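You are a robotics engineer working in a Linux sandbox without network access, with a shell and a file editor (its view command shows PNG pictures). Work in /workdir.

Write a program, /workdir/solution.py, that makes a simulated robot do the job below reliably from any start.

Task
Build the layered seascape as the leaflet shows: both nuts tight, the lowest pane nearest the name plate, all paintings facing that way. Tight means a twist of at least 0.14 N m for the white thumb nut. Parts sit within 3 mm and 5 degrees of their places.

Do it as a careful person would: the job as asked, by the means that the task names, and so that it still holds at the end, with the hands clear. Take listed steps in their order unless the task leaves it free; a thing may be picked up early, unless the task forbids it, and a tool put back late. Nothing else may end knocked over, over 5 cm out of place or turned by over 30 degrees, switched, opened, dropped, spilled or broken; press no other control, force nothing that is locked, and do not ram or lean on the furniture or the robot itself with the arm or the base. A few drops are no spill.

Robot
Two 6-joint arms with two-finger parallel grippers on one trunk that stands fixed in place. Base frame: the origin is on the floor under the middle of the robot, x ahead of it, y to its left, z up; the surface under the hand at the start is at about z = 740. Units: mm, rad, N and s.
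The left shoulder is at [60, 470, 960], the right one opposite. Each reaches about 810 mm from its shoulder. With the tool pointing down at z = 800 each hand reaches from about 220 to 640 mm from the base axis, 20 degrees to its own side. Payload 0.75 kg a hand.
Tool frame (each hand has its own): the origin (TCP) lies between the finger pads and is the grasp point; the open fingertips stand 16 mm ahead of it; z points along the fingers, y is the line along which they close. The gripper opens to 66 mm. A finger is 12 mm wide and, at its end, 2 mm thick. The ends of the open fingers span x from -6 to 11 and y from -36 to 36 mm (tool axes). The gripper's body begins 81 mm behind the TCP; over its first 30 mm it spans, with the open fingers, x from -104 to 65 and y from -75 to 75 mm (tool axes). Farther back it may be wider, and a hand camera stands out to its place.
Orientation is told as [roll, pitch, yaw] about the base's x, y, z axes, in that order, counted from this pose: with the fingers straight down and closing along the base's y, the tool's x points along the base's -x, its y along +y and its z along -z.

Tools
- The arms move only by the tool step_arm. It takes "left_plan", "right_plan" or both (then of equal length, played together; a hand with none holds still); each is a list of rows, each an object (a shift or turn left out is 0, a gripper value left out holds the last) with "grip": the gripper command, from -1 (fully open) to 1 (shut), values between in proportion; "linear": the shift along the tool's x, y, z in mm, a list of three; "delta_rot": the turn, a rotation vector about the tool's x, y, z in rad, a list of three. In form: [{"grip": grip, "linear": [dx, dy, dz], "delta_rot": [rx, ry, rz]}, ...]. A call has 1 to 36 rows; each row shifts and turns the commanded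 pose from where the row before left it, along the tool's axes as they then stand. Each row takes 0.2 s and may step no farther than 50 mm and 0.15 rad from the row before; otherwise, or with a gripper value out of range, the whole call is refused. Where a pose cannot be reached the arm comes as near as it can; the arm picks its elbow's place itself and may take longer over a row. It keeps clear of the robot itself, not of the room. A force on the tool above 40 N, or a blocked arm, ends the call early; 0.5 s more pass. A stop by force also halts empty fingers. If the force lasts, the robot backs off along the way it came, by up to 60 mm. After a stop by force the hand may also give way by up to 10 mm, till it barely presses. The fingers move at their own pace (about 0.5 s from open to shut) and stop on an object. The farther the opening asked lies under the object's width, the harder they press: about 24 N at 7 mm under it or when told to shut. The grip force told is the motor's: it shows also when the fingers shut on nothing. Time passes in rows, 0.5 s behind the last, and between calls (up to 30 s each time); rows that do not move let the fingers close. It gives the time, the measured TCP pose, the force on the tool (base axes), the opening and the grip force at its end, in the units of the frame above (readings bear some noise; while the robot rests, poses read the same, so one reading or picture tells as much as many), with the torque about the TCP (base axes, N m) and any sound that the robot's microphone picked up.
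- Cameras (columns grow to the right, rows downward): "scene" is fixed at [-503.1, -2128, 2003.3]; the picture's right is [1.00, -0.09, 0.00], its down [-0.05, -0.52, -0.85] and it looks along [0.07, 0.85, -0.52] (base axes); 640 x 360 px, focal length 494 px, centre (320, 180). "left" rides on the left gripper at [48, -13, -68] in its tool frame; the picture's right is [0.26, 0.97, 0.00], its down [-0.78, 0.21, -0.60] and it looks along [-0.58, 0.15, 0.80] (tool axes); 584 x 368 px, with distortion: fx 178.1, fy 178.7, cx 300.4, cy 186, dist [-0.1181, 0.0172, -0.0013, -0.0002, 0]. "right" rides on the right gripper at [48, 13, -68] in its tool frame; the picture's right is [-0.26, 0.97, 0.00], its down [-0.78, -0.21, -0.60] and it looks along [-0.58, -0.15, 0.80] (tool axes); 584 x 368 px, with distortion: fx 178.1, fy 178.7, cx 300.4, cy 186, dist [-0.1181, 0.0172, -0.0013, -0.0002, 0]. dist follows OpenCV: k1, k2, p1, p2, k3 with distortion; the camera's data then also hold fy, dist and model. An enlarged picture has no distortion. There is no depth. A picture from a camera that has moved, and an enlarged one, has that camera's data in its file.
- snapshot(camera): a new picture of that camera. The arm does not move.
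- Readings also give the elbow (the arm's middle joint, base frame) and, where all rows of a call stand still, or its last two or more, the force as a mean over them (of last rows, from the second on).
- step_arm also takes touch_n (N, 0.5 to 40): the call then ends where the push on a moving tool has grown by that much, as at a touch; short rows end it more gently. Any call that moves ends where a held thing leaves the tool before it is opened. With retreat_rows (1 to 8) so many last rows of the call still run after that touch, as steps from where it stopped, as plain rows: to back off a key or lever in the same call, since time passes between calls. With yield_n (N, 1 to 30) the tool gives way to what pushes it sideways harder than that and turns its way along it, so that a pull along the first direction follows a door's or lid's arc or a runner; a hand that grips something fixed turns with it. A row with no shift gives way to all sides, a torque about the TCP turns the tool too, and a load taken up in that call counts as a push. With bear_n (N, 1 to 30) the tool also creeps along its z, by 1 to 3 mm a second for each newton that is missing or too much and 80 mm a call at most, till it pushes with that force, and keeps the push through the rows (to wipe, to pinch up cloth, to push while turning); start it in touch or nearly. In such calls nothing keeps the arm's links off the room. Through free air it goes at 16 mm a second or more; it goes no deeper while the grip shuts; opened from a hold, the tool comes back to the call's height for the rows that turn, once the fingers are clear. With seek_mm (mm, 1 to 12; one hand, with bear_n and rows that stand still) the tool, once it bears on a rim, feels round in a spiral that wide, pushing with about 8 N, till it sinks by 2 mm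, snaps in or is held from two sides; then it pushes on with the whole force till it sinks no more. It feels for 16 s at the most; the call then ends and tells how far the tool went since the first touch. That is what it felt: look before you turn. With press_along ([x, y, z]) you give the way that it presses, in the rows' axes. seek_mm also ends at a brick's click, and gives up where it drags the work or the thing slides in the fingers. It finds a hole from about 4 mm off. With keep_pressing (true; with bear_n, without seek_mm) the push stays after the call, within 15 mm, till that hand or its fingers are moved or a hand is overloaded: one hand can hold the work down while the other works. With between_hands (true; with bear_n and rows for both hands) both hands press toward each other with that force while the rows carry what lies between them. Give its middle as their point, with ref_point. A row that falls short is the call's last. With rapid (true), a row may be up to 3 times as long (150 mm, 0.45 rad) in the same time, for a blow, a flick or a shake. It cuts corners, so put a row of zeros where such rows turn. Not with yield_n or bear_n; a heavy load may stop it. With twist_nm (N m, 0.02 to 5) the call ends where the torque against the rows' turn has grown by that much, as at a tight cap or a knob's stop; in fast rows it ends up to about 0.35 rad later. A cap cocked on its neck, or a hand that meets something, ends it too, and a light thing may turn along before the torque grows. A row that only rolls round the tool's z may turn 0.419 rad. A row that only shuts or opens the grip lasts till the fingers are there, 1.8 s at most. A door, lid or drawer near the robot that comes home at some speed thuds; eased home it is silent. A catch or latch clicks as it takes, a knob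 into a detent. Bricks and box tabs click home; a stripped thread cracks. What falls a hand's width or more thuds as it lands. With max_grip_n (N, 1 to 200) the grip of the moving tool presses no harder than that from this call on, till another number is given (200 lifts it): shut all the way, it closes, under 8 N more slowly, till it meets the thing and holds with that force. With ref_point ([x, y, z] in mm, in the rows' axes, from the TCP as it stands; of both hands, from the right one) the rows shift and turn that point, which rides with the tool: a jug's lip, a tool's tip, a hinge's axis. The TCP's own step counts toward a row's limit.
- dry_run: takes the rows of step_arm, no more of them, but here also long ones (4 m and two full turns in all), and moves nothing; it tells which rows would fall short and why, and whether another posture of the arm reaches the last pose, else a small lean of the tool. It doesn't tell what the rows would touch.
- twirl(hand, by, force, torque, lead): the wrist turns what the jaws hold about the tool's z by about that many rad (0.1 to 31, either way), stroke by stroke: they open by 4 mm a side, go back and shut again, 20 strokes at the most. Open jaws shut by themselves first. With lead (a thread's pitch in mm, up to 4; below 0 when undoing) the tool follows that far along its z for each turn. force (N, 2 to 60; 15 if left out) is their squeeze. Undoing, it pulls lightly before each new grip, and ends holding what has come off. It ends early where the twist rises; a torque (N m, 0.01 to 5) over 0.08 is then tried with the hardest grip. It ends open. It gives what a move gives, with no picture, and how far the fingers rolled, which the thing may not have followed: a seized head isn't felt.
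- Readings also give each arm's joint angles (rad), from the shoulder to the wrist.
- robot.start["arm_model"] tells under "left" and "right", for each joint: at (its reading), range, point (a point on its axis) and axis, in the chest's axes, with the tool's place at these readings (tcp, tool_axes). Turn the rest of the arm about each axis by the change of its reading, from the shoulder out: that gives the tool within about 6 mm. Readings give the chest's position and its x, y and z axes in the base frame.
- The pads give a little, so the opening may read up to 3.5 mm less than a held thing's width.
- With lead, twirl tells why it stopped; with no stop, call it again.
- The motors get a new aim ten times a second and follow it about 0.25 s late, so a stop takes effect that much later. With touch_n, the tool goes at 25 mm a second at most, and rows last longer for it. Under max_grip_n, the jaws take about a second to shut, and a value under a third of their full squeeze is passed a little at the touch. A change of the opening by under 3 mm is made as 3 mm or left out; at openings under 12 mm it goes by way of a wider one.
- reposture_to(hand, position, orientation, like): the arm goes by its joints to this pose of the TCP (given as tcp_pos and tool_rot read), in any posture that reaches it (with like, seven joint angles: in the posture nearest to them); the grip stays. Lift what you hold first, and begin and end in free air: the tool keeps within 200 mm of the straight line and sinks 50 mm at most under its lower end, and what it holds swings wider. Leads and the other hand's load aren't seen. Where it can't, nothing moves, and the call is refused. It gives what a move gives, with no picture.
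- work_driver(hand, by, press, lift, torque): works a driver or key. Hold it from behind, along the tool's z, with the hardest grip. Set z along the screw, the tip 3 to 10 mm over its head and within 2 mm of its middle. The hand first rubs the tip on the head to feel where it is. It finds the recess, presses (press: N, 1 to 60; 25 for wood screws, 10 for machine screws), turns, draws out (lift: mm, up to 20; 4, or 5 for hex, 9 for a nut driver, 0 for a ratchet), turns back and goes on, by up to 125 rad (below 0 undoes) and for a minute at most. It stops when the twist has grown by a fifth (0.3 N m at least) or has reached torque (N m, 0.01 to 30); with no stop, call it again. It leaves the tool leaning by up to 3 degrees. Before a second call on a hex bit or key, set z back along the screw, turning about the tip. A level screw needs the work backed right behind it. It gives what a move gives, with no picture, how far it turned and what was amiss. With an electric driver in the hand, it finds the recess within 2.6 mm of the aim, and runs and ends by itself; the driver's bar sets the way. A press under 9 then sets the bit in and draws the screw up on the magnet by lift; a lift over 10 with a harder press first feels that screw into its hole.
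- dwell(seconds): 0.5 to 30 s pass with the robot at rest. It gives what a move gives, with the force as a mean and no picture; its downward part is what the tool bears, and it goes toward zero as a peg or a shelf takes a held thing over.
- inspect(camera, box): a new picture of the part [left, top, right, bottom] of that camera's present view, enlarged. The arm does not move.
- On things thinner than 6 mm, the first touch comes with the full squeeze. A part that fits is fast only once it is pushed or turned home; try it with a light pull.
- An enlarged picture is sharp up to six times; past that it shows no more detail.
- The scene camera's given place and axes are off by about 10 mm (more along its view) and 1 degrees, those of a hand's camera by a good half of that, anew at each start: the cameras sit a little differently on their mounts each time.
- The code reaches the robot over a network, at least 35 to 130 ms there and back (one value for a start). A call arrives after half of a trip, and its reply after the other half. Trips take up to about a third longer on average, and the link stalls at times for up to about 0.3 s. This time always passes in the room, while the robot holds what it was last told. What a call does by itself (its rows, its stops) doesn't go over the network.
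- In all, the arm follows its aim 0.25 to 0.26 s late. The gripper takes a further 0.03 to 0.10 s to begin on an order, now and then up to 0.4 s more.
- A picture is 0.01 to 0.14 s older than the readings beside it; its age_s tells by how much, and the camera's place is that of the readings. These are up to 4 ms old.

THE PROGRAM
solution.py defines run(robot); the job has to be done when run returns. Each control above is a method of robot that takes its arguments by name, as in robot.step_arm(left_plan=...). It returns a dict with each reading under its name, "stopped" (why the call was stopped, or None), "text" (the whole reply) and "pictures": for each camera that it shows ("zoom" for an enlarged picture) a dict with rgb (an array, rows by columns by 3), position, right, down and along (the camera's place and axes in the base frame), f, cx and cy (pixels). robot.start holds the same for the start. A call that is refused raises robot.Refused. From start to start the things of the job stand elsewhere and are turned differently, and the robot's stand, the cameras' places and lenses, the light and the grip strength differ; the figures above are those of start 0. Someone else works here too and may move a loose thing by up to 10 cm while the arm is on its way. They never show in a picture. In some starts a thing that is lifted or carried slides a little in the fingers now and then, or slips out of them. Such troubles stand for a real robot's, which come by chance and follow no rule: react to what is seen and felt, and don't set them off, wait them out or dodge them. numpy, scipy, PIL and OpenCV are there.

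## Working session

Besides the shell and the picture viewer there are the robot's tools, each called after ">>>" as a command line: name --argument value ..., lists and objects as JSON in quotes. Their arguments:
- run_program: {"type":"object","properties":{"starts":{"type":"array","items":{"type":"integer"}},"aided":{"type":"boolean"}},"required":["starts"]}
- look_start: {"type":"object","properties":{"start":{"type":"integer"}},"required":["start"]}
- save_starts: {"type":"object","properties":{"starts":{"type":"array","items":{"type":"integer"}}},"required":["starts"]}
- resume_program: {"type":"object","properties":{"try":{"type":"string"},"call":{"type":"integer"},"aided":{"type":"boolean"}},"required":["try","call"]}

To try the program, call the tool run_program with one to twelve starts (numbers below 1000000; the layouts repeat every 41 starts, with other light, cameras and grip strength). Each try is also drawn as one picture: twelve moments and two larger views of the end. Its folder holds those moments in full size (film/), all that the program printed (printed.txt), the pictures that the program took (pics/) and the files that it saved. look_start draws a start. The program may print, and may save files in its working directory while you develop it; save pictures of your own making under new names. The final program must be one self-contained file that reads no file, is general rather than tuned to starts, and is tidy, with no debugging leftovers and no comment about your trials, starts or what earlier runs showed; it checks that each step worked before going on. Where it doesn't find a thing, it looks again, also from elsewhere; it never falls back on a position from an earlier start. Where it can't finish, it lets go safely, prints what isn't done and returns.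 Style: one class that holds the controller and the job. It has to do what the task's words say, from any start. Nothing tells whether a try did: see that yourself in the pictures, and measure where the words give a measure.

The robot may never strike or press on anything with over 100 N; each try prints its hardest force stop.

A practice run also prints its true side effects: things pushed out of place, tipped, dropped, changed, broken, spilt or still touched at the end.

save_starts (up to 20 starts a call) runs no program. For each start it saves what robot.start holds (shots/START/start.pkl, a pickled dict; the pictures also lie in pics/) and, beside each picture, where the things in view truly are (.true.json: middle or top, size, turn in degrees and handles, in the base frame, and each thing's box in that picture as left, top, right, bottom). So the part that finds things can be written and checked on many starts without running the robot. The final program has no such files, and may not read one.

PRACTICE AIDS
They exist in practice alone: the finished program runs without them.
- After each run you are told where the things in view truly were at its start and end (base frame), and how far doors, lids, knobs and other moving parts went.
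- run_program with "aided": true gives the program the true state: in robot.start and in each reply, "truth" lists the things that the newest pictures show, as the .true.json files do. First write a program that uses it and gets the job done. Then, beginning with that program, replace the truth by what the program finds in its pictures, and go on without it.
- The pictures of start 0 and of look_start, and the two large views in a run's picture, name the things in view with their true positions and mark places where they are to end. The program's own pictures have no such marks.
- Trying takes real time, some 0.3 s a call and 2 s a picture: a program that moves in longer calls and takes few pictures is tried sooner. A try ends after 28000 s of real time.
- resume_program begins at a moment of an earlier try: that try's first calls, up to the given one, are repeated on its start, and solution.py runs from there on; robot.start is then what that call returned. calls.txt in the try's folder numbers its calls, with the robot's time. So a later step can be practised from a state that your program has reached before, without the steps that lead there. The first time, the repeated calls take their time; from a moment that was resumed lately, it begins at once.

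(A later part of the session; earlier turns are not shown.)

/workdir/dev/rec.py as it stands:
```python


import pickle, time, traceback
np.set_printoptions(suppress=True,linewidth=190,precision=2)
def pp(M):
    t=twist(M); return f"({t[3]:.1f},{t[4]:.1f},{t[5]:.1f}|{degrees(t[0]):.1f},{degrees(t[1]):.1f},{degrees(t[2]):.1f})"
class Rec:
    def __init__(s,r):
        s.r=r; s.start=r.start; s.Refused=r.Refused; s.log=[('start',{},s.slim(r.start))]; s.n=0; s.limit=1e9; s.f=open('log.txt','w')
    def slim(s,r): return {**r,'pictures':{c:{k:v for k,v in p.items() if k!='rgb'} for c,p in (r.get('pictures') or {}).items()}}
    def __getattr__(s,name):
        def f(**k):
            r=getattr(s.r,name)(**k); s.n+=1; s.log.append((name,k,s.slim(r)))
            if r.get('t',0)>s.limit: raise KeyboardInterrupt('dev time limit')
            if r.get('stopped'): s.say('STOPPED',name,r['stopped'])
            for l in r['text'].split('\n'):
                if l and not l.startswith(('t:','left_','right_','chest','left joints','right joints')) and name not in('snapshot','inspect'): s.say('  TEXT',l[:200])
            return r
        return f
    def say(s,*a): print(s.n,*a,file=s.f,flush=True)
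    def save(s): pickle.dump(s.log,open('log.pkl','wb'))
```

```bash
cd /workdir && wc -l src/*.py && cat mk.sh && cat cfg.json
```

```text
  177 src/a_geom.py
  361 src/b_shapes.py
  310 src/c_core.py
  223 src/d_motion.py
  168 src/e_find.py
  107 src/f_plan.py
  434 src/g_skill.py
    4 src/z_run.py
 1784 total
#!/bin/sh
cd /workdir; cat src/[a-y]_*.py dev/rec.py dev/hooks.py dev/$1.py > solution.py; python3 -c "import solution" && wc -l solution.py
{"to":"sunset"}
```

```bash
cd /workdir && cat src/g_skill.py
```

```text
    # ------------------------------------------------------------ handling

    def unrest(self, thing):
        """Covariance of a move that the thing may have made unseen."""
        if isinstance(thing.carrier, str):
            return spread_about(move(-PINCH) @ thing.pose, SLIP)
        if thing.carrier is None:
            return resting(thing.pose, 1.5, 0.015)
        return IN_HOLDER if thing.carrier is self.board else IN_SEAT

    def check(self, view, thing):
        return self.see(view, thing, self.unrest(thing))

    def holding(self, hand, thing):
        return thing.width - 4.2 < self.opening(hand) < thing.width + 3

    def take_hold(self, thing, plan):
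        """Shuts the fingers on the thing in the planned grasp; false if it isn't where it was or the grasp fails."""
        hand, planned = plan.hand, self.frame(thing)
        over = move(HOVER * Z) @ planned @ plan.grasp
        self.make_room(hand, over)
        self.sync(hand)
        if not self.travel(hand, over, grip=grip_for(plan.opening)):
            return False
        view = self.photograph(hand)
        self.see_fingers(view)
        if thing.carrier is not None:
            self.see(view, thing.carrier)
        if not self.check(view, thing):
            self.locate(thing)
            return False
        if norm((self.frame(thing) - planned)[:3, 3]) > 8:
            return False
        goal = self.frame(thing) @ plan.grasp
        self.glide(hand, [move(HOVER * Z) @ goal, move(21 * Z) @ goal], pace=0.5)
        if self.glide(hand, [move(9 * Z) @ goal], pace=0.4) and self.lower(hand, goal):
            self.grip(hand, 0)
            if self.holding(hand, thing):
                return True
        self.arms[hand].failed.append(goal)
        self.let_go(hand, thing)
        self.locate(thing)
        return False

    def let_go(self, hand, thing):
        """Opens the fingers and lifts them off the thing."""
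        self.arms[hand].held = None
        self.grip(hand, thing.width + SPREAD)
        self.glide(hand, [within_reach(hand, move(HOVER * Z) @ self.tool(hand))], pace=0.6)

    def pick(self, thing, plan):
        """Takes the thing up; false if it isn't where it was."""
        hand = plan.hand
        if not self.take_hold(thing, plan):
            return False
        found = twist(inv(self.tool(hand)) @ self.frame(thing) @ plan.grasp) * [0, 1, 0, 1, 0, 1]
        thing.origin, thing.grasp = (thing.carrier, thing.pose), plan.grasp
        self.put(thing, hand, untwist(found) @ inv(plan.grasp), 0)
        self.doubt(thing, 0.25 * self.unrest(thing))
        self.arms[hand].held = thing
        self.glide(hand, [move(HOVER * Z) @ self.tool(hand)], pace=0.4)
        return True

    def release(self, hand, thing, carrier, M):
        """Lets go of the thing, which is at M in this carrier's frame."""
        self.let_go(hand, thing)
        self.put(thing, carrier, M, 0)
        self.doubt(thing, self.unrest(thing))

    def recover(self, hand, thing, seat=None):
        """Finds a thing that has slipped out of the fingers, first in its holder or seat if it was over that."""
        M = self.frame(thing)
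        places = [(None, flat(*M[:2, 3], yaw_of(M))), thing.origin] + ([] if seat is None else [(self.base, seat)])
        near = [place for place in places if norm((self.frame(place[0]) @ place[1] - M)[:2, 3]) < 15]
        self.release(hand, thing, *near[-1])
        self.locate(thing)

    def set_down(self, hand, carrier, M):
        """Stands the held thing at M in this carrier's frame."""
        def tool(height):
            return move(height * Z) @ self.frame(carrier) @ M @ inv(thing.pose)
        thing = self.arms[hand].held
        self.make_room(hand, tool(0))
        self.travel(hand, tool(26))
        view = self.photograph(hand)
        if carrier is not None:
            self.see(view, carrier)
        self.check(view, thing)
        self.glide(hand, [tool(14)], pace=0.4)
        if not self.lower(hand, tool(-0.5)):
            self.lower(hand, tool(-0.5), (1, 4))
        self.release(hand, thing, carrier, M)
        if not self.check(self.photograph(hand), thing):
            self.locate(thing)

    def tool_for(self, thing, M):
        """The tool's pose that brings the held thing to M in the base's frame."""
        return self.frame(self.base) @ M @ inv(thing.pose)

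    def post_watcher(self, hand):
        """Sets the other hand where it sees the face of the held pane, which this hand sees only edge on."""
        pane = self.arms[hand].held
        toward = self.base.pose[:3, :3] @ (1, 0.7 * SIDE[hand], -0.8)
        swept = np.vstack([self.around(OTHER[hand]) + self.base.pose[:3, :3] @ (-12, y, 0) for y in (-60, 0, 60)])
        found = self.lookout(carry(self.frame(pane), 1.4 * pane.shape.middle), 220, toward, swept)
        if found is not None:
            self.travel(*found, grip=-1)

    def watch(self, hand, thing, motion):
        """Looks at the base and at the thing over it or in it; tells of each whether it is there."""
        views = [self.photograph(hand)]
        if thing.kind == "pane":
            points = np.vstack([carry(self.frame(part), part.shape.corners) for part in (thing, self.base)])
            views.insert(0, self.photograph(OTHER[hand], points))
        return self.see_in(views, self.base, self.unrest(self.base)), self.see_in(views, thing, motion)

    def astray(self, thing, M):
        """How far the thing's corners are from where they would be at M in the base's frame."""
        corners = thing.shape.corners
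        return carry(inv(self.frame(self.base) @ M) @ self.frame(thing), corners) - corners

    def approach(self, hand, M):
        """Brings the held thing to M, just over the base, with the base in sight."""
        thing = self.arms[hand].held
        for _ in range(3):
            over = self.tool_for(thing, move(16 * Z) @ M)
            arriving = norm((over - self.tool(hand))[:2, 3]) > 45
            if arriving:
                self.make_room(hand, over)
            self.travel(hand, over)
            if arriving and thing.kind == "pane":
                self.post_watcher(hand)
            if self.watch(hand, thing, self.unrest(thing))[0]:
                break
            self.locate(self.base)
        self.glide(hand, [self.tool_for(thing, move(7 * Z) @ M)], pace=0.4)
        self.watch(hand, thing, self.unrest(thing))
        self.glide(hand, [self.tool_for(thing, M)], pace=0.4)

    def easiest_way(self, hand, seat):
        """The way in that suits the arm; if the thing has turned in the fingers, the one that turns it back."""
        thing = self.arms[hand].held
        ways = seat @ ways_in(thing)
        tools = self.tool_for(thing, ways[:, 0])
        turned = norm(twist(inv(self.frame(self.base) @ seat @ thing.grasp) @ tools)[:, :3], axis=1)
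        return ways[np.argmin(np.minimum(self.effort(hand, tools), 50) + stretch(hand, tools) / 100
                              + 2 * tools[:, 2, 2] + 12 * turned)]

    def insert(self, hand, seat):
        """Takes the held thing into its seat. Where it stands on something instead, tries a little aside."""
        thing = self.arms[hand].held
        for number, radius in enumerate((0, 0, 0, 1.5, 1.5, 1.5, 2.5, 2.5, 2.5)):
            aside = move(radius * carry(spin(Z, 2.4 * number), X))
            way = aside @ self.easiest_way(hand, seat)
            self.approach(hand, way[0])
            for step, row in zip(way[1:], thing.way[1:]):
                goal = self.tool_for(thing, step)
                if not (self.lower(hand, goal, row[5:]) or self.lower(hand, goal, (3, 4))):
                    break
            if self.entered(hand, seat):
                return True
            here = self.tool(hand)
            rise = (self.tool_for(thing, move(8 * Z) @ way[0]) - here)[2, 3]
            self.glide(hand, [move(rise * Z) @ here], pace=0.4, free=False)
        return False

    def entered(self, hand, seat):
        """Looks whether the held thing is well down in its seat; a nut must stay there through its first turn."""
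        thing = self.arms[hand].held

        def down():
            self.watch(hand, thing, self.unrest(thing))
            astray = self.astray(thing, seat)
            if thing.kind != "nut":
                return astray[:, 2].max() < thing.short
            return astray[:, 2].mean() < thing.short and norm(astray[:, :2].mean(0)) < 3
        if not down():
            return False
        if thing.kind == "nut":
            self.roll(hand, STROKE)
            if not down():
                self.roll(hand, -STROKE)
                return False
        return True

    def review(self, hand, thing):
        """Looks at a thing just left in the base."""
        if not all(self.watch(hand, thing, ASKEW)):
            self.locate(thing)

    def sits(self, thing, seat, above=0):
        """Whether the thing is in this seat, or at most so far above it."""
        astray = self.astray(thing, seat)
        astray[:, 2] -= np.clip(astray[:, 2].mean(), 0, above)
        return thing.carrier is self.base and norm(astray.mean(0)) < 2.2 + above / 3 and abs(astray).max() < 4 + above / 3

    def straddle(self, hand, nut):
        """Centres the open fingers round a nut on its stud, wound back for a stroke."""
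        def goal(height=0):
            M = self.frame(self.base) @ move(nut.pose[:3, 3] + (20 + height) * Z)
            return M @ self.wound_back(hand, M @ DOWN) @ DOWN @ move(-2.5 * X)
        for _ in range(4):
            if norm((self.tool(hand) - goal())[:3, 3]) > 25:
                self.make_room(hand, goal())
                self.travel(hand, goal(HOVER), grip=grip_for(nut.width + 11))
            view = self.photograph(hand)
            self.see_fingers(view)
            if not self.check(view, self.base):
                self.let_go(hand, nut)
                self.locate(self.base)
                continue
            if norm((self.tool(hand) - goal())[:3, 3]) < 2.4:
                return
            self.glide(hand, [move((goal(14) - self.tool(hand))[2, 3] * Z) @ self.tool(hand), goal(14)], pace=0.5)
            self.glide(hand, [goal(6)], pace=0.4)
            self.lower(hand, goal())

    def screw(self, nut, seat):
        """Runs the started nut down its stud, stroke by stroke; true once it is tight on the rail."""
        at = self.frame(self.base) @ seat[None]
        hand = min(SIDE, key=lambda hand: (self.efforts(hand, nut, at) + upright_only(nut)).min())
        free = min(FREE_RUN - 2 * STROKE, 2 * pi * (self.astray(nut, seat)[:, 2].mean() + 1))
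        self.put(nut, self.base, seat, 0)
        tight, misses = False, 0
        for _ in range(10):
            self.straddle(hand, nut)
            quick = np.clip(free, 0, 2 * STROKE)
            self.roll(hand, quick - STROKE, 0)
            free -= quick
            misses = 0 if self.holding(hand, nut) else misses + 1
            tight = self.tighten(hand, nut, quick - STROKE)
            if tight or misses == 2:
                break
            self.roll(hand, -STROKE, nut.width + 11)
        self.release(hand, nut, self.base, seat)
        self.review(hand, nut)
        return tight and self.sits(nut, seat, 1)

    def tighten(self, hand, nut, roll):
        """Turns the nut on by small steps; true once it resists with well over the twist asked or the pads slip."""
        twists = [0] * 5
        while roll < STROKE - 0.01 and self.holding(hand, nut):
            roll += 0.08 if twists[-1] > 0.8 * NUT_TWIST else 0.2
            self.roll(hand, roll)
            twists.append(self.twist_felt(hand))
            if min(twists[-2:]) > 1.7 * NUT_TWIST or min(twists[-5:]) > 0.8 * NUT_TWIST < max(twists[-5:]) - 0.08:
                return True
        return False

    def drag(self, goal):
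        """Slides the base to this place and then turns it there, holding it by the light bar."""
        base = self.base
        for _ in range(8):
            shift = (goal - base.pose)[:3, 3] * [1, 1, 0]
            turn = np.clip(wrap(yaw_of(goal) - yaw_of(base.pose)), -2.4, 2.4)
            plan = self.plan(base, None, upright_only(base), (base, self.bar))
            sliding = norm(shift) > 14 or abs(turn) > 0.25 and plan.cost == np.inf
            if sliding:
                plan = self.plan(base, move([shift]) @ base.pose, 0, (base, self.bar))
            if plan.cost == np.inf or not sliding and abs(turn) <= 0.25:
                return
            hand = plan.hand
            if not sliding and abs(self.roll_at(hand, base.pose @ plan.grasp) - turn / 2) > pi / 2:
                plan.grasp = spin(Z, pi) @ plan.grasp
            if not self.take_hold(base, plan):
                continue
            start, tool = base.pose, self.tool(hand)
            if sliding:
                self.glide(hand, [move(shift * share - 3 * Z) @ tool for share in (0.1, 1)], pace=0.3, free=False)
            else:
                self.roll(hand, self.roll_at(hand, tool) - turn - 0.25 * np.sign(turn), pace=0.25)
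            M = self.tool(hand) @ inv(tool) @ start
            base.pose = flat(*M[:2, 3], yaw_of(M))
            self.let_go(hand, base)
            view = self.photograph(hand)
            if not self.match(base, [view], [start, *line(start, base.pose, 9)], 3, 0.04):
                self.locate(base)
                view = self.photograph(hand)
            if not self.see(view, self.bar, ASKEW):
                self.locate(self.bar)
            self.mount(self.bar, BAR_SEATS)

    def make_way(self, thing):
        """Slides a pane outward in its holder, if that lets a hand get at the thing much better."""
        best = Record(cost=min(self.plan(thing).cost, 60) - 3, pane=None)
        for pane, (x, y) in zip(self.panes, HOLDERS):
            rest = pane.pose
            if pane.carrier is self.board and norm((self.frame(pane) - self.frame(thing))[:2, 3]) < 130:
                others = KDTree(self.obstacles(pane, self.board))
                for shift in (45, 70) if best.cost > 2 else ():
                    goal = pane.pose = flat(x, y + shift * np.sign(y), -pi / 2, 0)
                    cost = self.plan(thing).cost + shift / 30
                    if cost < best.cost and others.query(carry(self.frame(pane), pane.shape.cloud))[0].min() > 2:
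                        best = Record(cost=cost, pane=pane, goal=goal)
                    pane.pose = rest
        if best.pane is None:
            return False
        pane, goal = best.pane, best.goal
        plan = self.plan(pane, self.frame(self.board) @ goal[None])
        if plan.cost < np.inf and self.take_hold(pane, plan):
            shift = (self.frame(self.board) @ goal - self.frame(pane))[:3, 3]
            self.glide(plan.hand, [move(shift + Z) @ self.tool(plan.hand)], pace=0.2, free=False)
            self.release(plan.hand, pane, self.board, goal)
            if not self.check(self.photograph(plan.hand), pane):
                self.locate(pane)
        return plan.cost < np.inf

    # ------------------------------------------------------------ the job

    def stage(self, thing, goals, extra=0, avoid=np.empty((0, 3))):
        """Moves the thing about the felt till one grasp takes it to one of the goals; gives that plan."""
        for _ in range(8):
            in_the_way = (norm((avoid - self.frame(thing)[:3, 3])[:, :2], axis=1) < 26).any()
            plan = Record(cost=np.inf) if in_the_way else self.plan(thing, goals, extra)
            if thing.carrier is not None or plan.cost < 7:
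                break
            if self.make_way(thing):
                continue
            relay = self.relay(thing, goals, extra, avoid)
            if plan.cost <= relay.cost + 3:
                break
            try:
                if self.pick(thing, relay):
                    self.set_down(relay.hand, None, relay.place)
            except LookupError:
                self.recover(relay.hand, thing)
        if plan.cost == np.inf:
            raise RuntimeError(f"no hand can take the {thing.name} to its place")
        return plan

    def mount(self, thing, seats):
        """Puts a part into one of these seats; takes it anew if it slips from the fingers or sits badly.

        A nut is only started on its stud.
        """
        is_nut = thing.kind == "nut"
        for _ in range(10):
            if any(self.sits(thing, seat, 6 * is_nut) for seat in seats):
                return
            plan = self.stage(thing, self.frame(self.base) @ seats, upright_only(thing) if is_nut else 0)
            hand, seat = plan.hand, seats[plan.goal]
            left_at = move(5.5 * is_nut * Z) @ seat
            try:
                if not self.pick(thing, plan):
                    continue
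                if is_nut:
                    seat = seat @ self.wound_back(hand, self.tool_for(thing, seat))
                if self.insert(hand, seat):
                    self.release(hand, thing, self.base, left_at)
                    self.review(hand, thing)
                else:
                    self.set_down(hand, *thing.origin)
            except LookupError:
                self.recover(hand, thing, left_at)
        raise RuntimeError(f"the {thing.name} doesn't go into its place")

    def share_out(self, pair, seats):
        """Pairs two like parts with the two sides of the base, so that each has an easy way."""
        def cost(thing, side):
            here, goals = self.frame(thing), seats(side)
            return min(self.onward(thing, here[None], goals)[0], 10) + norm((goals[0] - here)[:2, 3]) / 50
        sides = min(((1, -1), (-1, 1)), key=lambda sides: sum(map(cost, pair, sides)))
        return list(zip(pair, sides))

    def find_all(self):
        for _ in range(3):
            views = self.survey()
            if self.find_base(views) and self.find_board(views):
                break
        else:
            raise RuntimeError("the base and its board can't be found")
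        for thing in [self.bar, *self.rails, *self.nuts]:
            self.search(thing, views)
        self.find_name_plate()

    def fit_rails(self):
        for rail, side in self.share_out(self.rails, lambda side: self.base.pose @ rail_seat(side)[None]):
            self.mount(rail, rail_seat(side)[None])
            self.base.shape, rail.pose = joined(self.base.shape, rail.shape, rail_seat(side)), None
            self.base.least_share = rail.least_share

    def bring_base_near(self):
        """Clears the nuts out of the base's way, each to its side, and slides the base to where the hands reach it."""
        way, poses = self.way_home(), []
        for start, goal in itertools.pairwise(way):
            moved = move((goal - start)[:3, 3]) @ start
            poses += [start, *line(start, moved), *line(moved, goal)]
        swept = carry(np.array(poses), cloud(box(-92, 92, -92, 92, 0, 0), 15)).reshape(-1, 3)
        for nut, side in self.share_out(self.nuts, lambda side: way[-1] @ nut_seats(side)):
            self.stage(nut, way[-1] @ nut_seats(side), upright_only(nut), swept)
        for goal in way[1:]:
            self.drag(goal)

    def fit_nuts(self):
        for nut, side in self.share_out(self.nuts, lambda side: self.base.pose @ nut_seats(side)):
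            seats = nut_seats(side)
            for _ in range(4):
                self.mount(nut, seats)
                if self.screw(nut, min(seats, key=lambda seat: norm(seat - nut.pose))):
                    break
            else:
                raise RuntimeError("a nut doesn't get tight")

    def give_up(self):
        """Stands what is held back where it came from."""
        for hand, arm in self.arms.items():
            thing = arm.held
            if thing is not None:
                    self.set_down(hand, *thing.origin)
                arm.held = None
            self.grip(hand, 66)

    def build(self):
        """The steps of the leaflet, in their order."""
        steps = [("finding the parts", self.find_all),
                 ("the light bar", functools.partial(self.mount, self.bar, BAR_SEATS)),
                 ("the rails", self.fit_rails),
                 ("bringing the base within reach", self.bring_base_near),
                 ("the nuts", self.fit_nuts)]
        steps += [("the " + pane.name, functools.partial(self.mount, pane, pane_seat(number)[None]))
                  for number, pane in enumerate(self.panes)]
        for number, (_, step) in enumerate(steps):
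            try:
                step()
            except Exception as trouble:
                print(f"Stopped: {trouble}. Not done: {', '.join(name for name, _ in steps[number:])}.")
                self.give_up()
                break
        else:
            print("The seascape is built.")
        for hand in SIDE:
            self.withdraw(hand)
```

```bash
cd /workdir && cat src/c_core.py
```

```text
# Prior spread of an arm's errors: joint zeros, sag, shoulder, camera mount, lens, passing slack.
ARM_SPREAD = np.r_[[0.025] * 3, [0.035] * 2, 0.05, 0.002, 0.003, 0.02, 0.02, 0.004, 0.004, 2.0,
                   [0.01] * 3, 4.0, 4.0, 9.0, 0.01, 0.01, 0.01, 0.0012, 0.0015, 0.0015, [0.003] * 3]
ZEROS, SAG, ROOT, MOUNT, LENS, SLACK = (slice(a, b) for a, b in itertools.pairwise((0, 6, 10, 13, 19, 22, 28)))


# What no single fit is trusted beyond: turn, shift, lens (as variances).
FIT_FLOOR = np.array([0.0015] * 3 + [0.15] * 3 + [0.001] * 3) ** 2


def resting(M, shift, yaw):
    """Covariance of the pose of a thing that lies on something level."""
    return spread_about(inv(move(M[:3, 3])) @ M, [0.003, 0.003, yaw, shift, shift, 0.25])


def spread_about(M, deviations):
    """Covariance of a thing's pose M, from deviations about the axes of the frame that M is given in."""
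    change = adjoint(inv(M)) * deviations
    return change @ change.T


IN_HOLDER = np.diag([0.012, 0.003, 0.005, 2.0, 0.5, 0.3]) ** 2
IN_SEAT = np.diag([0.004, 0.003, 0.004, 0.4, 0.4, 0.2]) ** 2
ASKEW = np.diag([0.04, 0.03, 0.01, 1.0, 1.0, 2.0]) ** 2    # of a thing that may have missed its seat
SLIP = np.array([0.003, 0.03, 0.003, 2.0, 0.15, 2.0])      # of a held thing, about the tool's axes

# Where the left hand looks from: x, y, z, and in degrees its yaw and its lean ahead and outward.
SURVEY = ((310, 320, 1000, 0, 0, 0), (330, 200, 960, 70, 10, -20), (320, 120, 990, 20, 12, 0),
          (400, 130, 1000, -90, 0, 0), (440, 110, 980, -30, 25, -15), (600, 280, 1010, -90, 18, 0),
          (480, 330, 1010, -20, 5, 0))


HOVER = 35.0                                # the hand looks from this far over a grasp
SPREAD = 16.0                               # the jaws open this much wider than a thing
STROKE = 2.75                               # the wrist rolls this far to either side
NUT_TWIST = 0.14                            # N m
FREE_RUN = 36.0                             # a nut surely turns this far before it meets the rail

BAR_SEATS = flat(0, 0, np.array([0, pi]), CHANNEL_FLOOR)


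def rail_seat(side):
    return flat(0, side * (PIN_Y - RAIL_HOLE_Y), (1 - side) * pi / 2, DECK)


def nut_seats(side):
    return flat(0, side * PIN_Y, np.arange(6) * pi / 3, DECK + RAIL_HEIGHT)


def pane_seat(number):
    return flat((number - 3) * PITCH, 0, -pi / 2, DECK + NOTCH_FLOOR)


# Ways into the seats. A row holds roll and pitch in degrees, the shift, the height of the lowest corner,
# and how far the wrist sways the part along and across itself. A tilted part enters with one corner,
# well inside, and then moves over to the walls beside that corner.
BAR_WAY = ((10, 2.5, -2, 2, 12, 0, 0), (10, 2.5, -2, 2, 6.3, 0, 0), (10, 2.5, 1, -1, 6.3, 0, 0),
           (2, 0.5, 0.7, -0.7, 4.5, 0, 0), (0, 0, 0, 0, 2.5, 0, 0))
RAIL_WAY = tuple((0, 0, 0, 0, height, 0, 0) for height in (37, 28, 17, 8)) + ((0, 0, 0, 1, 0, 0, 0),)
NUT_WAY = ((0, 0, 0, 0, 11, 0, 0), (0, 0, 0, 0, 7, 0, 0), (0, 0, 0, 0, 3.8, 0, 0), (0, 0, 0, 0, 3.8, 3, 3))
PANE_WAY = ((0, 6, -4.5, 0, 21, 0, 0), (0, 6, -4.5, 0, 10, 1, 4), (0, 6, 3, 0, 10, 0, 0),
            (0, 0, 2.5, 0, 9, 1.5, 4), (0, 0, 0.5, 0, 1, 0, 0))


def ways_in(thing):
    """The thing's poses on its way in, in the frame of its seat: one way for each corner that may lead."""
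    steps = np.array([np.array(thing.way)[:, :5] * (y, x, x, y, 1) for x in (1, -1) for y in (1, -1)])
    turns = pose(radians(steps[..., :3]) * [1, 1, 0])
    return move(steps[..., 2:] - carry(turns, thing.shape.corners)[..., 2:].min(-2) * Z) @ turns


def cramp(gap):
    """The cost of so little room round a hand."""
    return 0.6 * max(7 - gap, 0) + 3 * max(4 - gap, 0) if gap > -2 else np.inf


def upright_only(thing):
    """Rules out the grasps that can't spin the thing about its axis."""
    distance = np.where(thing.grasps[:, 2, 2] < -0.999, norm(thing.grasps[:, :3, 3], axis=1), np.inf)
    return np.where(distance < distance.min() + 1, 0, np.inf)


class SeascapeBuilder:
    """Controller and job."""

    def __init__(self, robot):
        self.robot = robot
        self.reply = robot.start
        self.state = np.zeros(2 * len(ARM_SPREAD))
        self.cov = np.diag(np.tile(ARM_SPREAD, 2) ** 2)
        self.things = []
        self.arms = {}
        for number, hand in enumerate(SIDE):
            q = backward(hand, reading_pose(self.reply, hand))
            self.arms[hand] = Record(block=np.arange(len(ARM_SPREAD)) + number * len(ARM_SPREAD),
                                     q=q, slack_at=q, aim=q, way=np.zeros(6), trim=np.zeros((2, 6)),
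                                     synced=False, held=None, failed=[])
        for hand, arm in self.arms.items():
            arm.wide = self.view_of(hand, robot.start["pictures"][hand])
        leans, both_ways = np.arange(-56, 57, 8), (0, pi)
        self.base = self.add("base", base_model(), least_size=25, least_share=0.6, width=22,
                             grasps=grasps((-40, -20, 0, 20, 40), DECK + 9, both_ways, leans[2:-2]))
        self.board = self.add("board", board_model(), least_size=25, least_share=0.5)
        self.leaflet = self.add("leaflet", leaflet_model())
        self.bar = self.add("light bar", bar_model(), least_size=12, least_share=0.6, feature=whiteness, width=22,
                            grasps=grasps((-40, -20, 0, 20, 40), 14.5, both_ways, leans), way=BAR_WAY, short=7.3)
        self.rails = [self.add("rail", rail_model(), least_size=15, least_share=0.52, feature=brownness, width=33.5,
                               grasps=grasps((-55, -33, -11, 11, 33, 55), (16, 23), both_ways, leans), way=RAIL_WAY, short=5.5)
                      for _ in range(2)]
        self.nuts = [self.add("nut", nut_model(), least_size=4, least_share=0.55, feature=whiteness, width=20.7,
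                              grasps=grasps(0, (11, 15, 19.5), np.arange(24) * pi / 12, leans), way=NUT_WAY, short=7.0) for _ in range(2)]
        self.panes = [self.add(name + " pane", pane_model(height), least_size=10, least_share=0.42, width=5,
                               grasps=grasps((-20, -10, 0, 10, 20), height - 13, both_ways, leans), way=PANE_WAY, short=5.5)
                      for name, height in PANES.items()]

    # ------------------------------------------------------------ estimation

    def bend(self, hand, q, errors):
        """How far the joints truly are from their readings."""
        sag = np.zeros(errors.shape[:-1] + (6,))
        sag[..., 1:5] = errors[..., SAG]
        return errors[..., ZEROS] + errors[..., SLACK] + sag * weight_torques(hand, q)

    def root(self, hand, errors):
        lean = errors[..., ROOT]
        return pose(lean * [1, 1, 0], shoulder(hand) + lean * Z) @ move(-shoulder(hand))

    def tool(self, hand, q=None, state=None):
        """Where the tool truly is at these joint readings."""
        arm = self.arms[hand]
        q = arm.q if q is None else q
        errors = (self.state if state is None else state)[..., arm.block]
        return self.root(hand, errors) @ forward(hand, q + self.bend(hand, q, errors))

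    def joints(self, hand, M):
        """The joint readings at which the tool truly is at M."""
        errors = self.state[self.arms[hand].block]
        q = backward(hand, inv(self.root(hand, errors)) @ M)
        return q - self.bend(hand, q, errors)

    def camera(self, view, state=None):
        state = self.state if state is None else state
        mount = untwist(state[..., self.arms[view.hand].block[MOUNT]])
        return self.tool(view.hand, view.q, state) @ view.mount @ mount

    def lens(self, view, state=None):
        return (self.state if state is None else state)[..., self.arms[view.hand].block[LENS]]

    def frame(self, carrier, state=None):
        """The pose of a hand or a thing; with None, of the room."""
        state = self.state if state is None else state
        if carrier is None:
            return np.eye(4)
        if isinstance(carrier, str):
            return self.tool(carrier, state=state)
        return self.frame(carrier.carrier, state) @ carrier.pose @ untwist(state[..., carrier.block])

    def add(self, name, shape, **more):
        """A new thing, not yet found."""
        size = len(self.state)
        self.state, self.cov = np.pad(self.state, (0, 6)), np.pad(self.cov, (0, 6))
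        thing = Record(name=name, kind=name.split()[-1], shape=shape, block=np.arange(size, size + 6),
                       carrier=None, pose=None, **more)
        self.things.append(thing)
        return thing

    def known(self, thing):
        return thing.pose is not None and (not isinstance(thing.carrier, Record) or self.known(thing.carrier))

    def put(self, thing, carrier, M, spread):
        """Forgets where the thing was: it is at M in its carrier's frame."""
        thing.carrier, thing.pose = carrier, M
        self.cov[thing.block] = self.cov[:, thing.block] = 0
        self.doubt(thing, spread)

    def doubt(self, thing, spread):
        self.cov[np.ix_(thing.block, thing.block)] += spread

    def expect(self, view, place, about=None):
        """The pose in the camera's frame, the lens, and their slopes over the state.

        place gives the pose in the room for a stack of states.
        """
        states = self.state + 1e-5 * np.eye(len(self.state) + 1)[:, 1:]
        M = inv(self.camera(view, states)) @ place(states)
        values = np.c_[twist(inv(M[0] if about is None else about) @ M), self.lens(view, states)]
        return M[0], values[0], (values[1:] - values[0]).T / 1e-5

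    def blockers(self, view, thing):
        """What may hide the thing, in the camera's frame."""
        back = inv(self.camera(view))
        result = [(other.shape.outer, back @ self.frame(other))
                  for other in self.things if other is not thing and self.known(other)]
        return result + [(hulls, back @ self.tool(hand, q)) for hand, q, hulls in view.hands]

    def sight(self, view, shape, place, blockers, more=0):
        """Fits a shape near where it is expected; more adds to the covariance of its pose."""
        self.attend(view.hand, view.q)
        M, values, slopes = self.expect(view, place)
        spread = slopes @ self.cov @ slopes.T + np.diag(FIT_FLOOR)
        spread[:6, :6] += more
        return fit_edges(view, shape, M, values[6:], spread, blockers)

    def absorb(self, view, place, fit):
        """Kalman update with a fit."""
        soften = inv(np.eye(9) + fit.information * FIT_FLOOR)
        information, push = soften @ fit.information, soften @ fit.push
        before = self.state
        for _ in range(2):
            _, values, slopes = self.expect(view, place, fit.pose)
            miss = values - np.r_[np.zeros(6), fit.lens] + slopes @ (before - self.state)
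            gain = self.cov @ slopes.T @ inv(np.eye(9) + information @ slopes @ self.cov @ slopes.T)
            self.state = before + gain @ (push - information @ miss)
        self.cov -= gain @ information @ slopes @ self.cov
        self.cov = (self.cov + self.cov.T) / 2
        for thing in self.things:
            if thing.pose is not None:
                thing.pose = thing.pose @ untwist(self.state[thing.block])
            self.state[thing.block] = 0

    def see(self, view, thing, motion=None):
        """Takes in what the picture tells of the thing. False if it isn't there, None if out of sight.

        motion is the covariance of a usual move since it was last seen; far less and far more are tried too.
        """
        def place(states):
            return self.frame(thing, states)
        blockers, options = self.blockers(view, thing), []
        for more, handicap in [(0, 0)] if motion is None else [(0.01 * motion, 0), (motion, 0.04), (16 * motion, 0.18)]:
            fit = self.sight(view, thing.shape, place, blockers, more)
            if fit is not None and fit.size >= thing.least_size:
                options.append((fit.share - 0.04 * max(fit.surprise - 3.5, 0), handicap, fit, more))
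        if not options:
            return None
        merit, handicap, fit, more = max(options, key=lambda option: option[0] - option[1])
        if merit - min(handicap, 0.08) < thing.least_share:
            return False
        self.doubt(thing, more)
        self.absorb(view, place, fit)
        return True

    def see_in(self, views, thing, motion):
        """Takes in pictures of a thing that may have moved before the first of them; true if one shows it."""
        seen = False
        for view in views:
            seen = self.see(view, thing, None if seen else motion) or seen
        return seen

    def see_fingers(self, *views):
        """The fingertips show how the camera sits on the hand. Only bold edges are their outline."""
        def place(states, depth=0):
            return self.tool(view.hand, view.q, states) @ move(depth * view.mount[:3, 2])
        view = Record(**{**vars(views[-1]), "image": np.percentile([v.image for v in views], 70, 0), "bold": 0.7})
        shape = fingers_model(self.opening(view.hand))
        fits = [self.sight(view, shape, functools.partial(place, depth=depth), []) for depth in (0, -12, 12, -24, 24)]
        fits = [fit for fit in fits if fit is not None and fit.share > 0.6]
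        if fits:
            self.absorb(view, place, max(fits, key=lambda fit: fit.share - 0.02 * fit.surprise))

    def view_of(self, hand, picture):
        axes = np.eye(4)
        axes[:3] = np.array([picture[key] for key in ("right", "down", "along", "position")]).T
        hands = [(name, arm.q, [planes_of(corners) - [0, 0, 0, 1 if name == hand else 4]
                                for corners in hand_solids(self.opening(name))[:4 if name == hand else None]])
                 for name, arm in self.arms.items()]
        return Record(hand=hand, q=self.arms[hand].q, image=picture["rgb"].astype(np.float32), hands=hands,
                      mount=inv(reading_pose(self.reply, hand)) @ untwist(twist(axes)),
                      focal=np.array([picture["f"], picture.get("fy", picture["f"])]),
                      centre=np.array([picture["cx"], picture["cy"]]) - 0.5,
                      dist=picture.get("dist", np.zeros(5)), bold=0.12)

    def opening(self, hand):
        return self.reply[hand + "_opening"]

    def attend(self, hand, q):
        """Makes the arm's slack that of this posture: it changes as the arm moves."""
        arm = self.arms[hand]
        travel = abs(q - arm.slack_at).max()
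        if travel > 0.002:
            slack, kept = arm.block[SLACK], 0.95 * np.exp(-travel / 0.6)
            self.state[slack] *= kept
            self.cov[slack] *= kept
            self.cov[:, slack] *= kept
            self.cov[slack, slack] += (1 - kept ** 2) * ARM_SPREAD[SLACK] ** 2
            arm.slack_at = q

    def call(self, control, **arguments):
        reply = getattr(self.robot, control)(**arguments)
        if "left_tcp_pos" in reply:
            self.reply = reply
            for hand, arm in self.arms.items():
                arm.q = backward(hand, reading_pose(reply, hand))
                self.attend(hand, arm.q)
        return reply

    def photograph(self, hand, points=None):
        """A new picture: of the whole view, or enlarged round these points of the room."""
        arm = self.arms[hand]
        if points is None:
            return self.view_of(hand, self.call("snapshot", camera=hand)["pictures"][hand])
        wide = Record(**{**vars(arm.wide), "q": arm.q})
        pixels = project(wide, carry(inv(self.camera(wide)), points), self.lens(wide))
        size = np.array(wide.image.shape[1::-1])
        low, high = np.clip(pixels.min(0) - 8, 0, size), np.clip(pixels.max(0) + 8, 0, size)
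        half = size * np.clip(((high - low) / size).max(), 0.2, 1) / 2
        middle = np.clip((low + high) / 2, half, size - half)
        part = [int(round(v)) for v in np.r_[middle - half, middle + half]]
        return self.view_of(hand, self.call("inspect", camera=hand, box=part)["pictures"]["zoom"])
```

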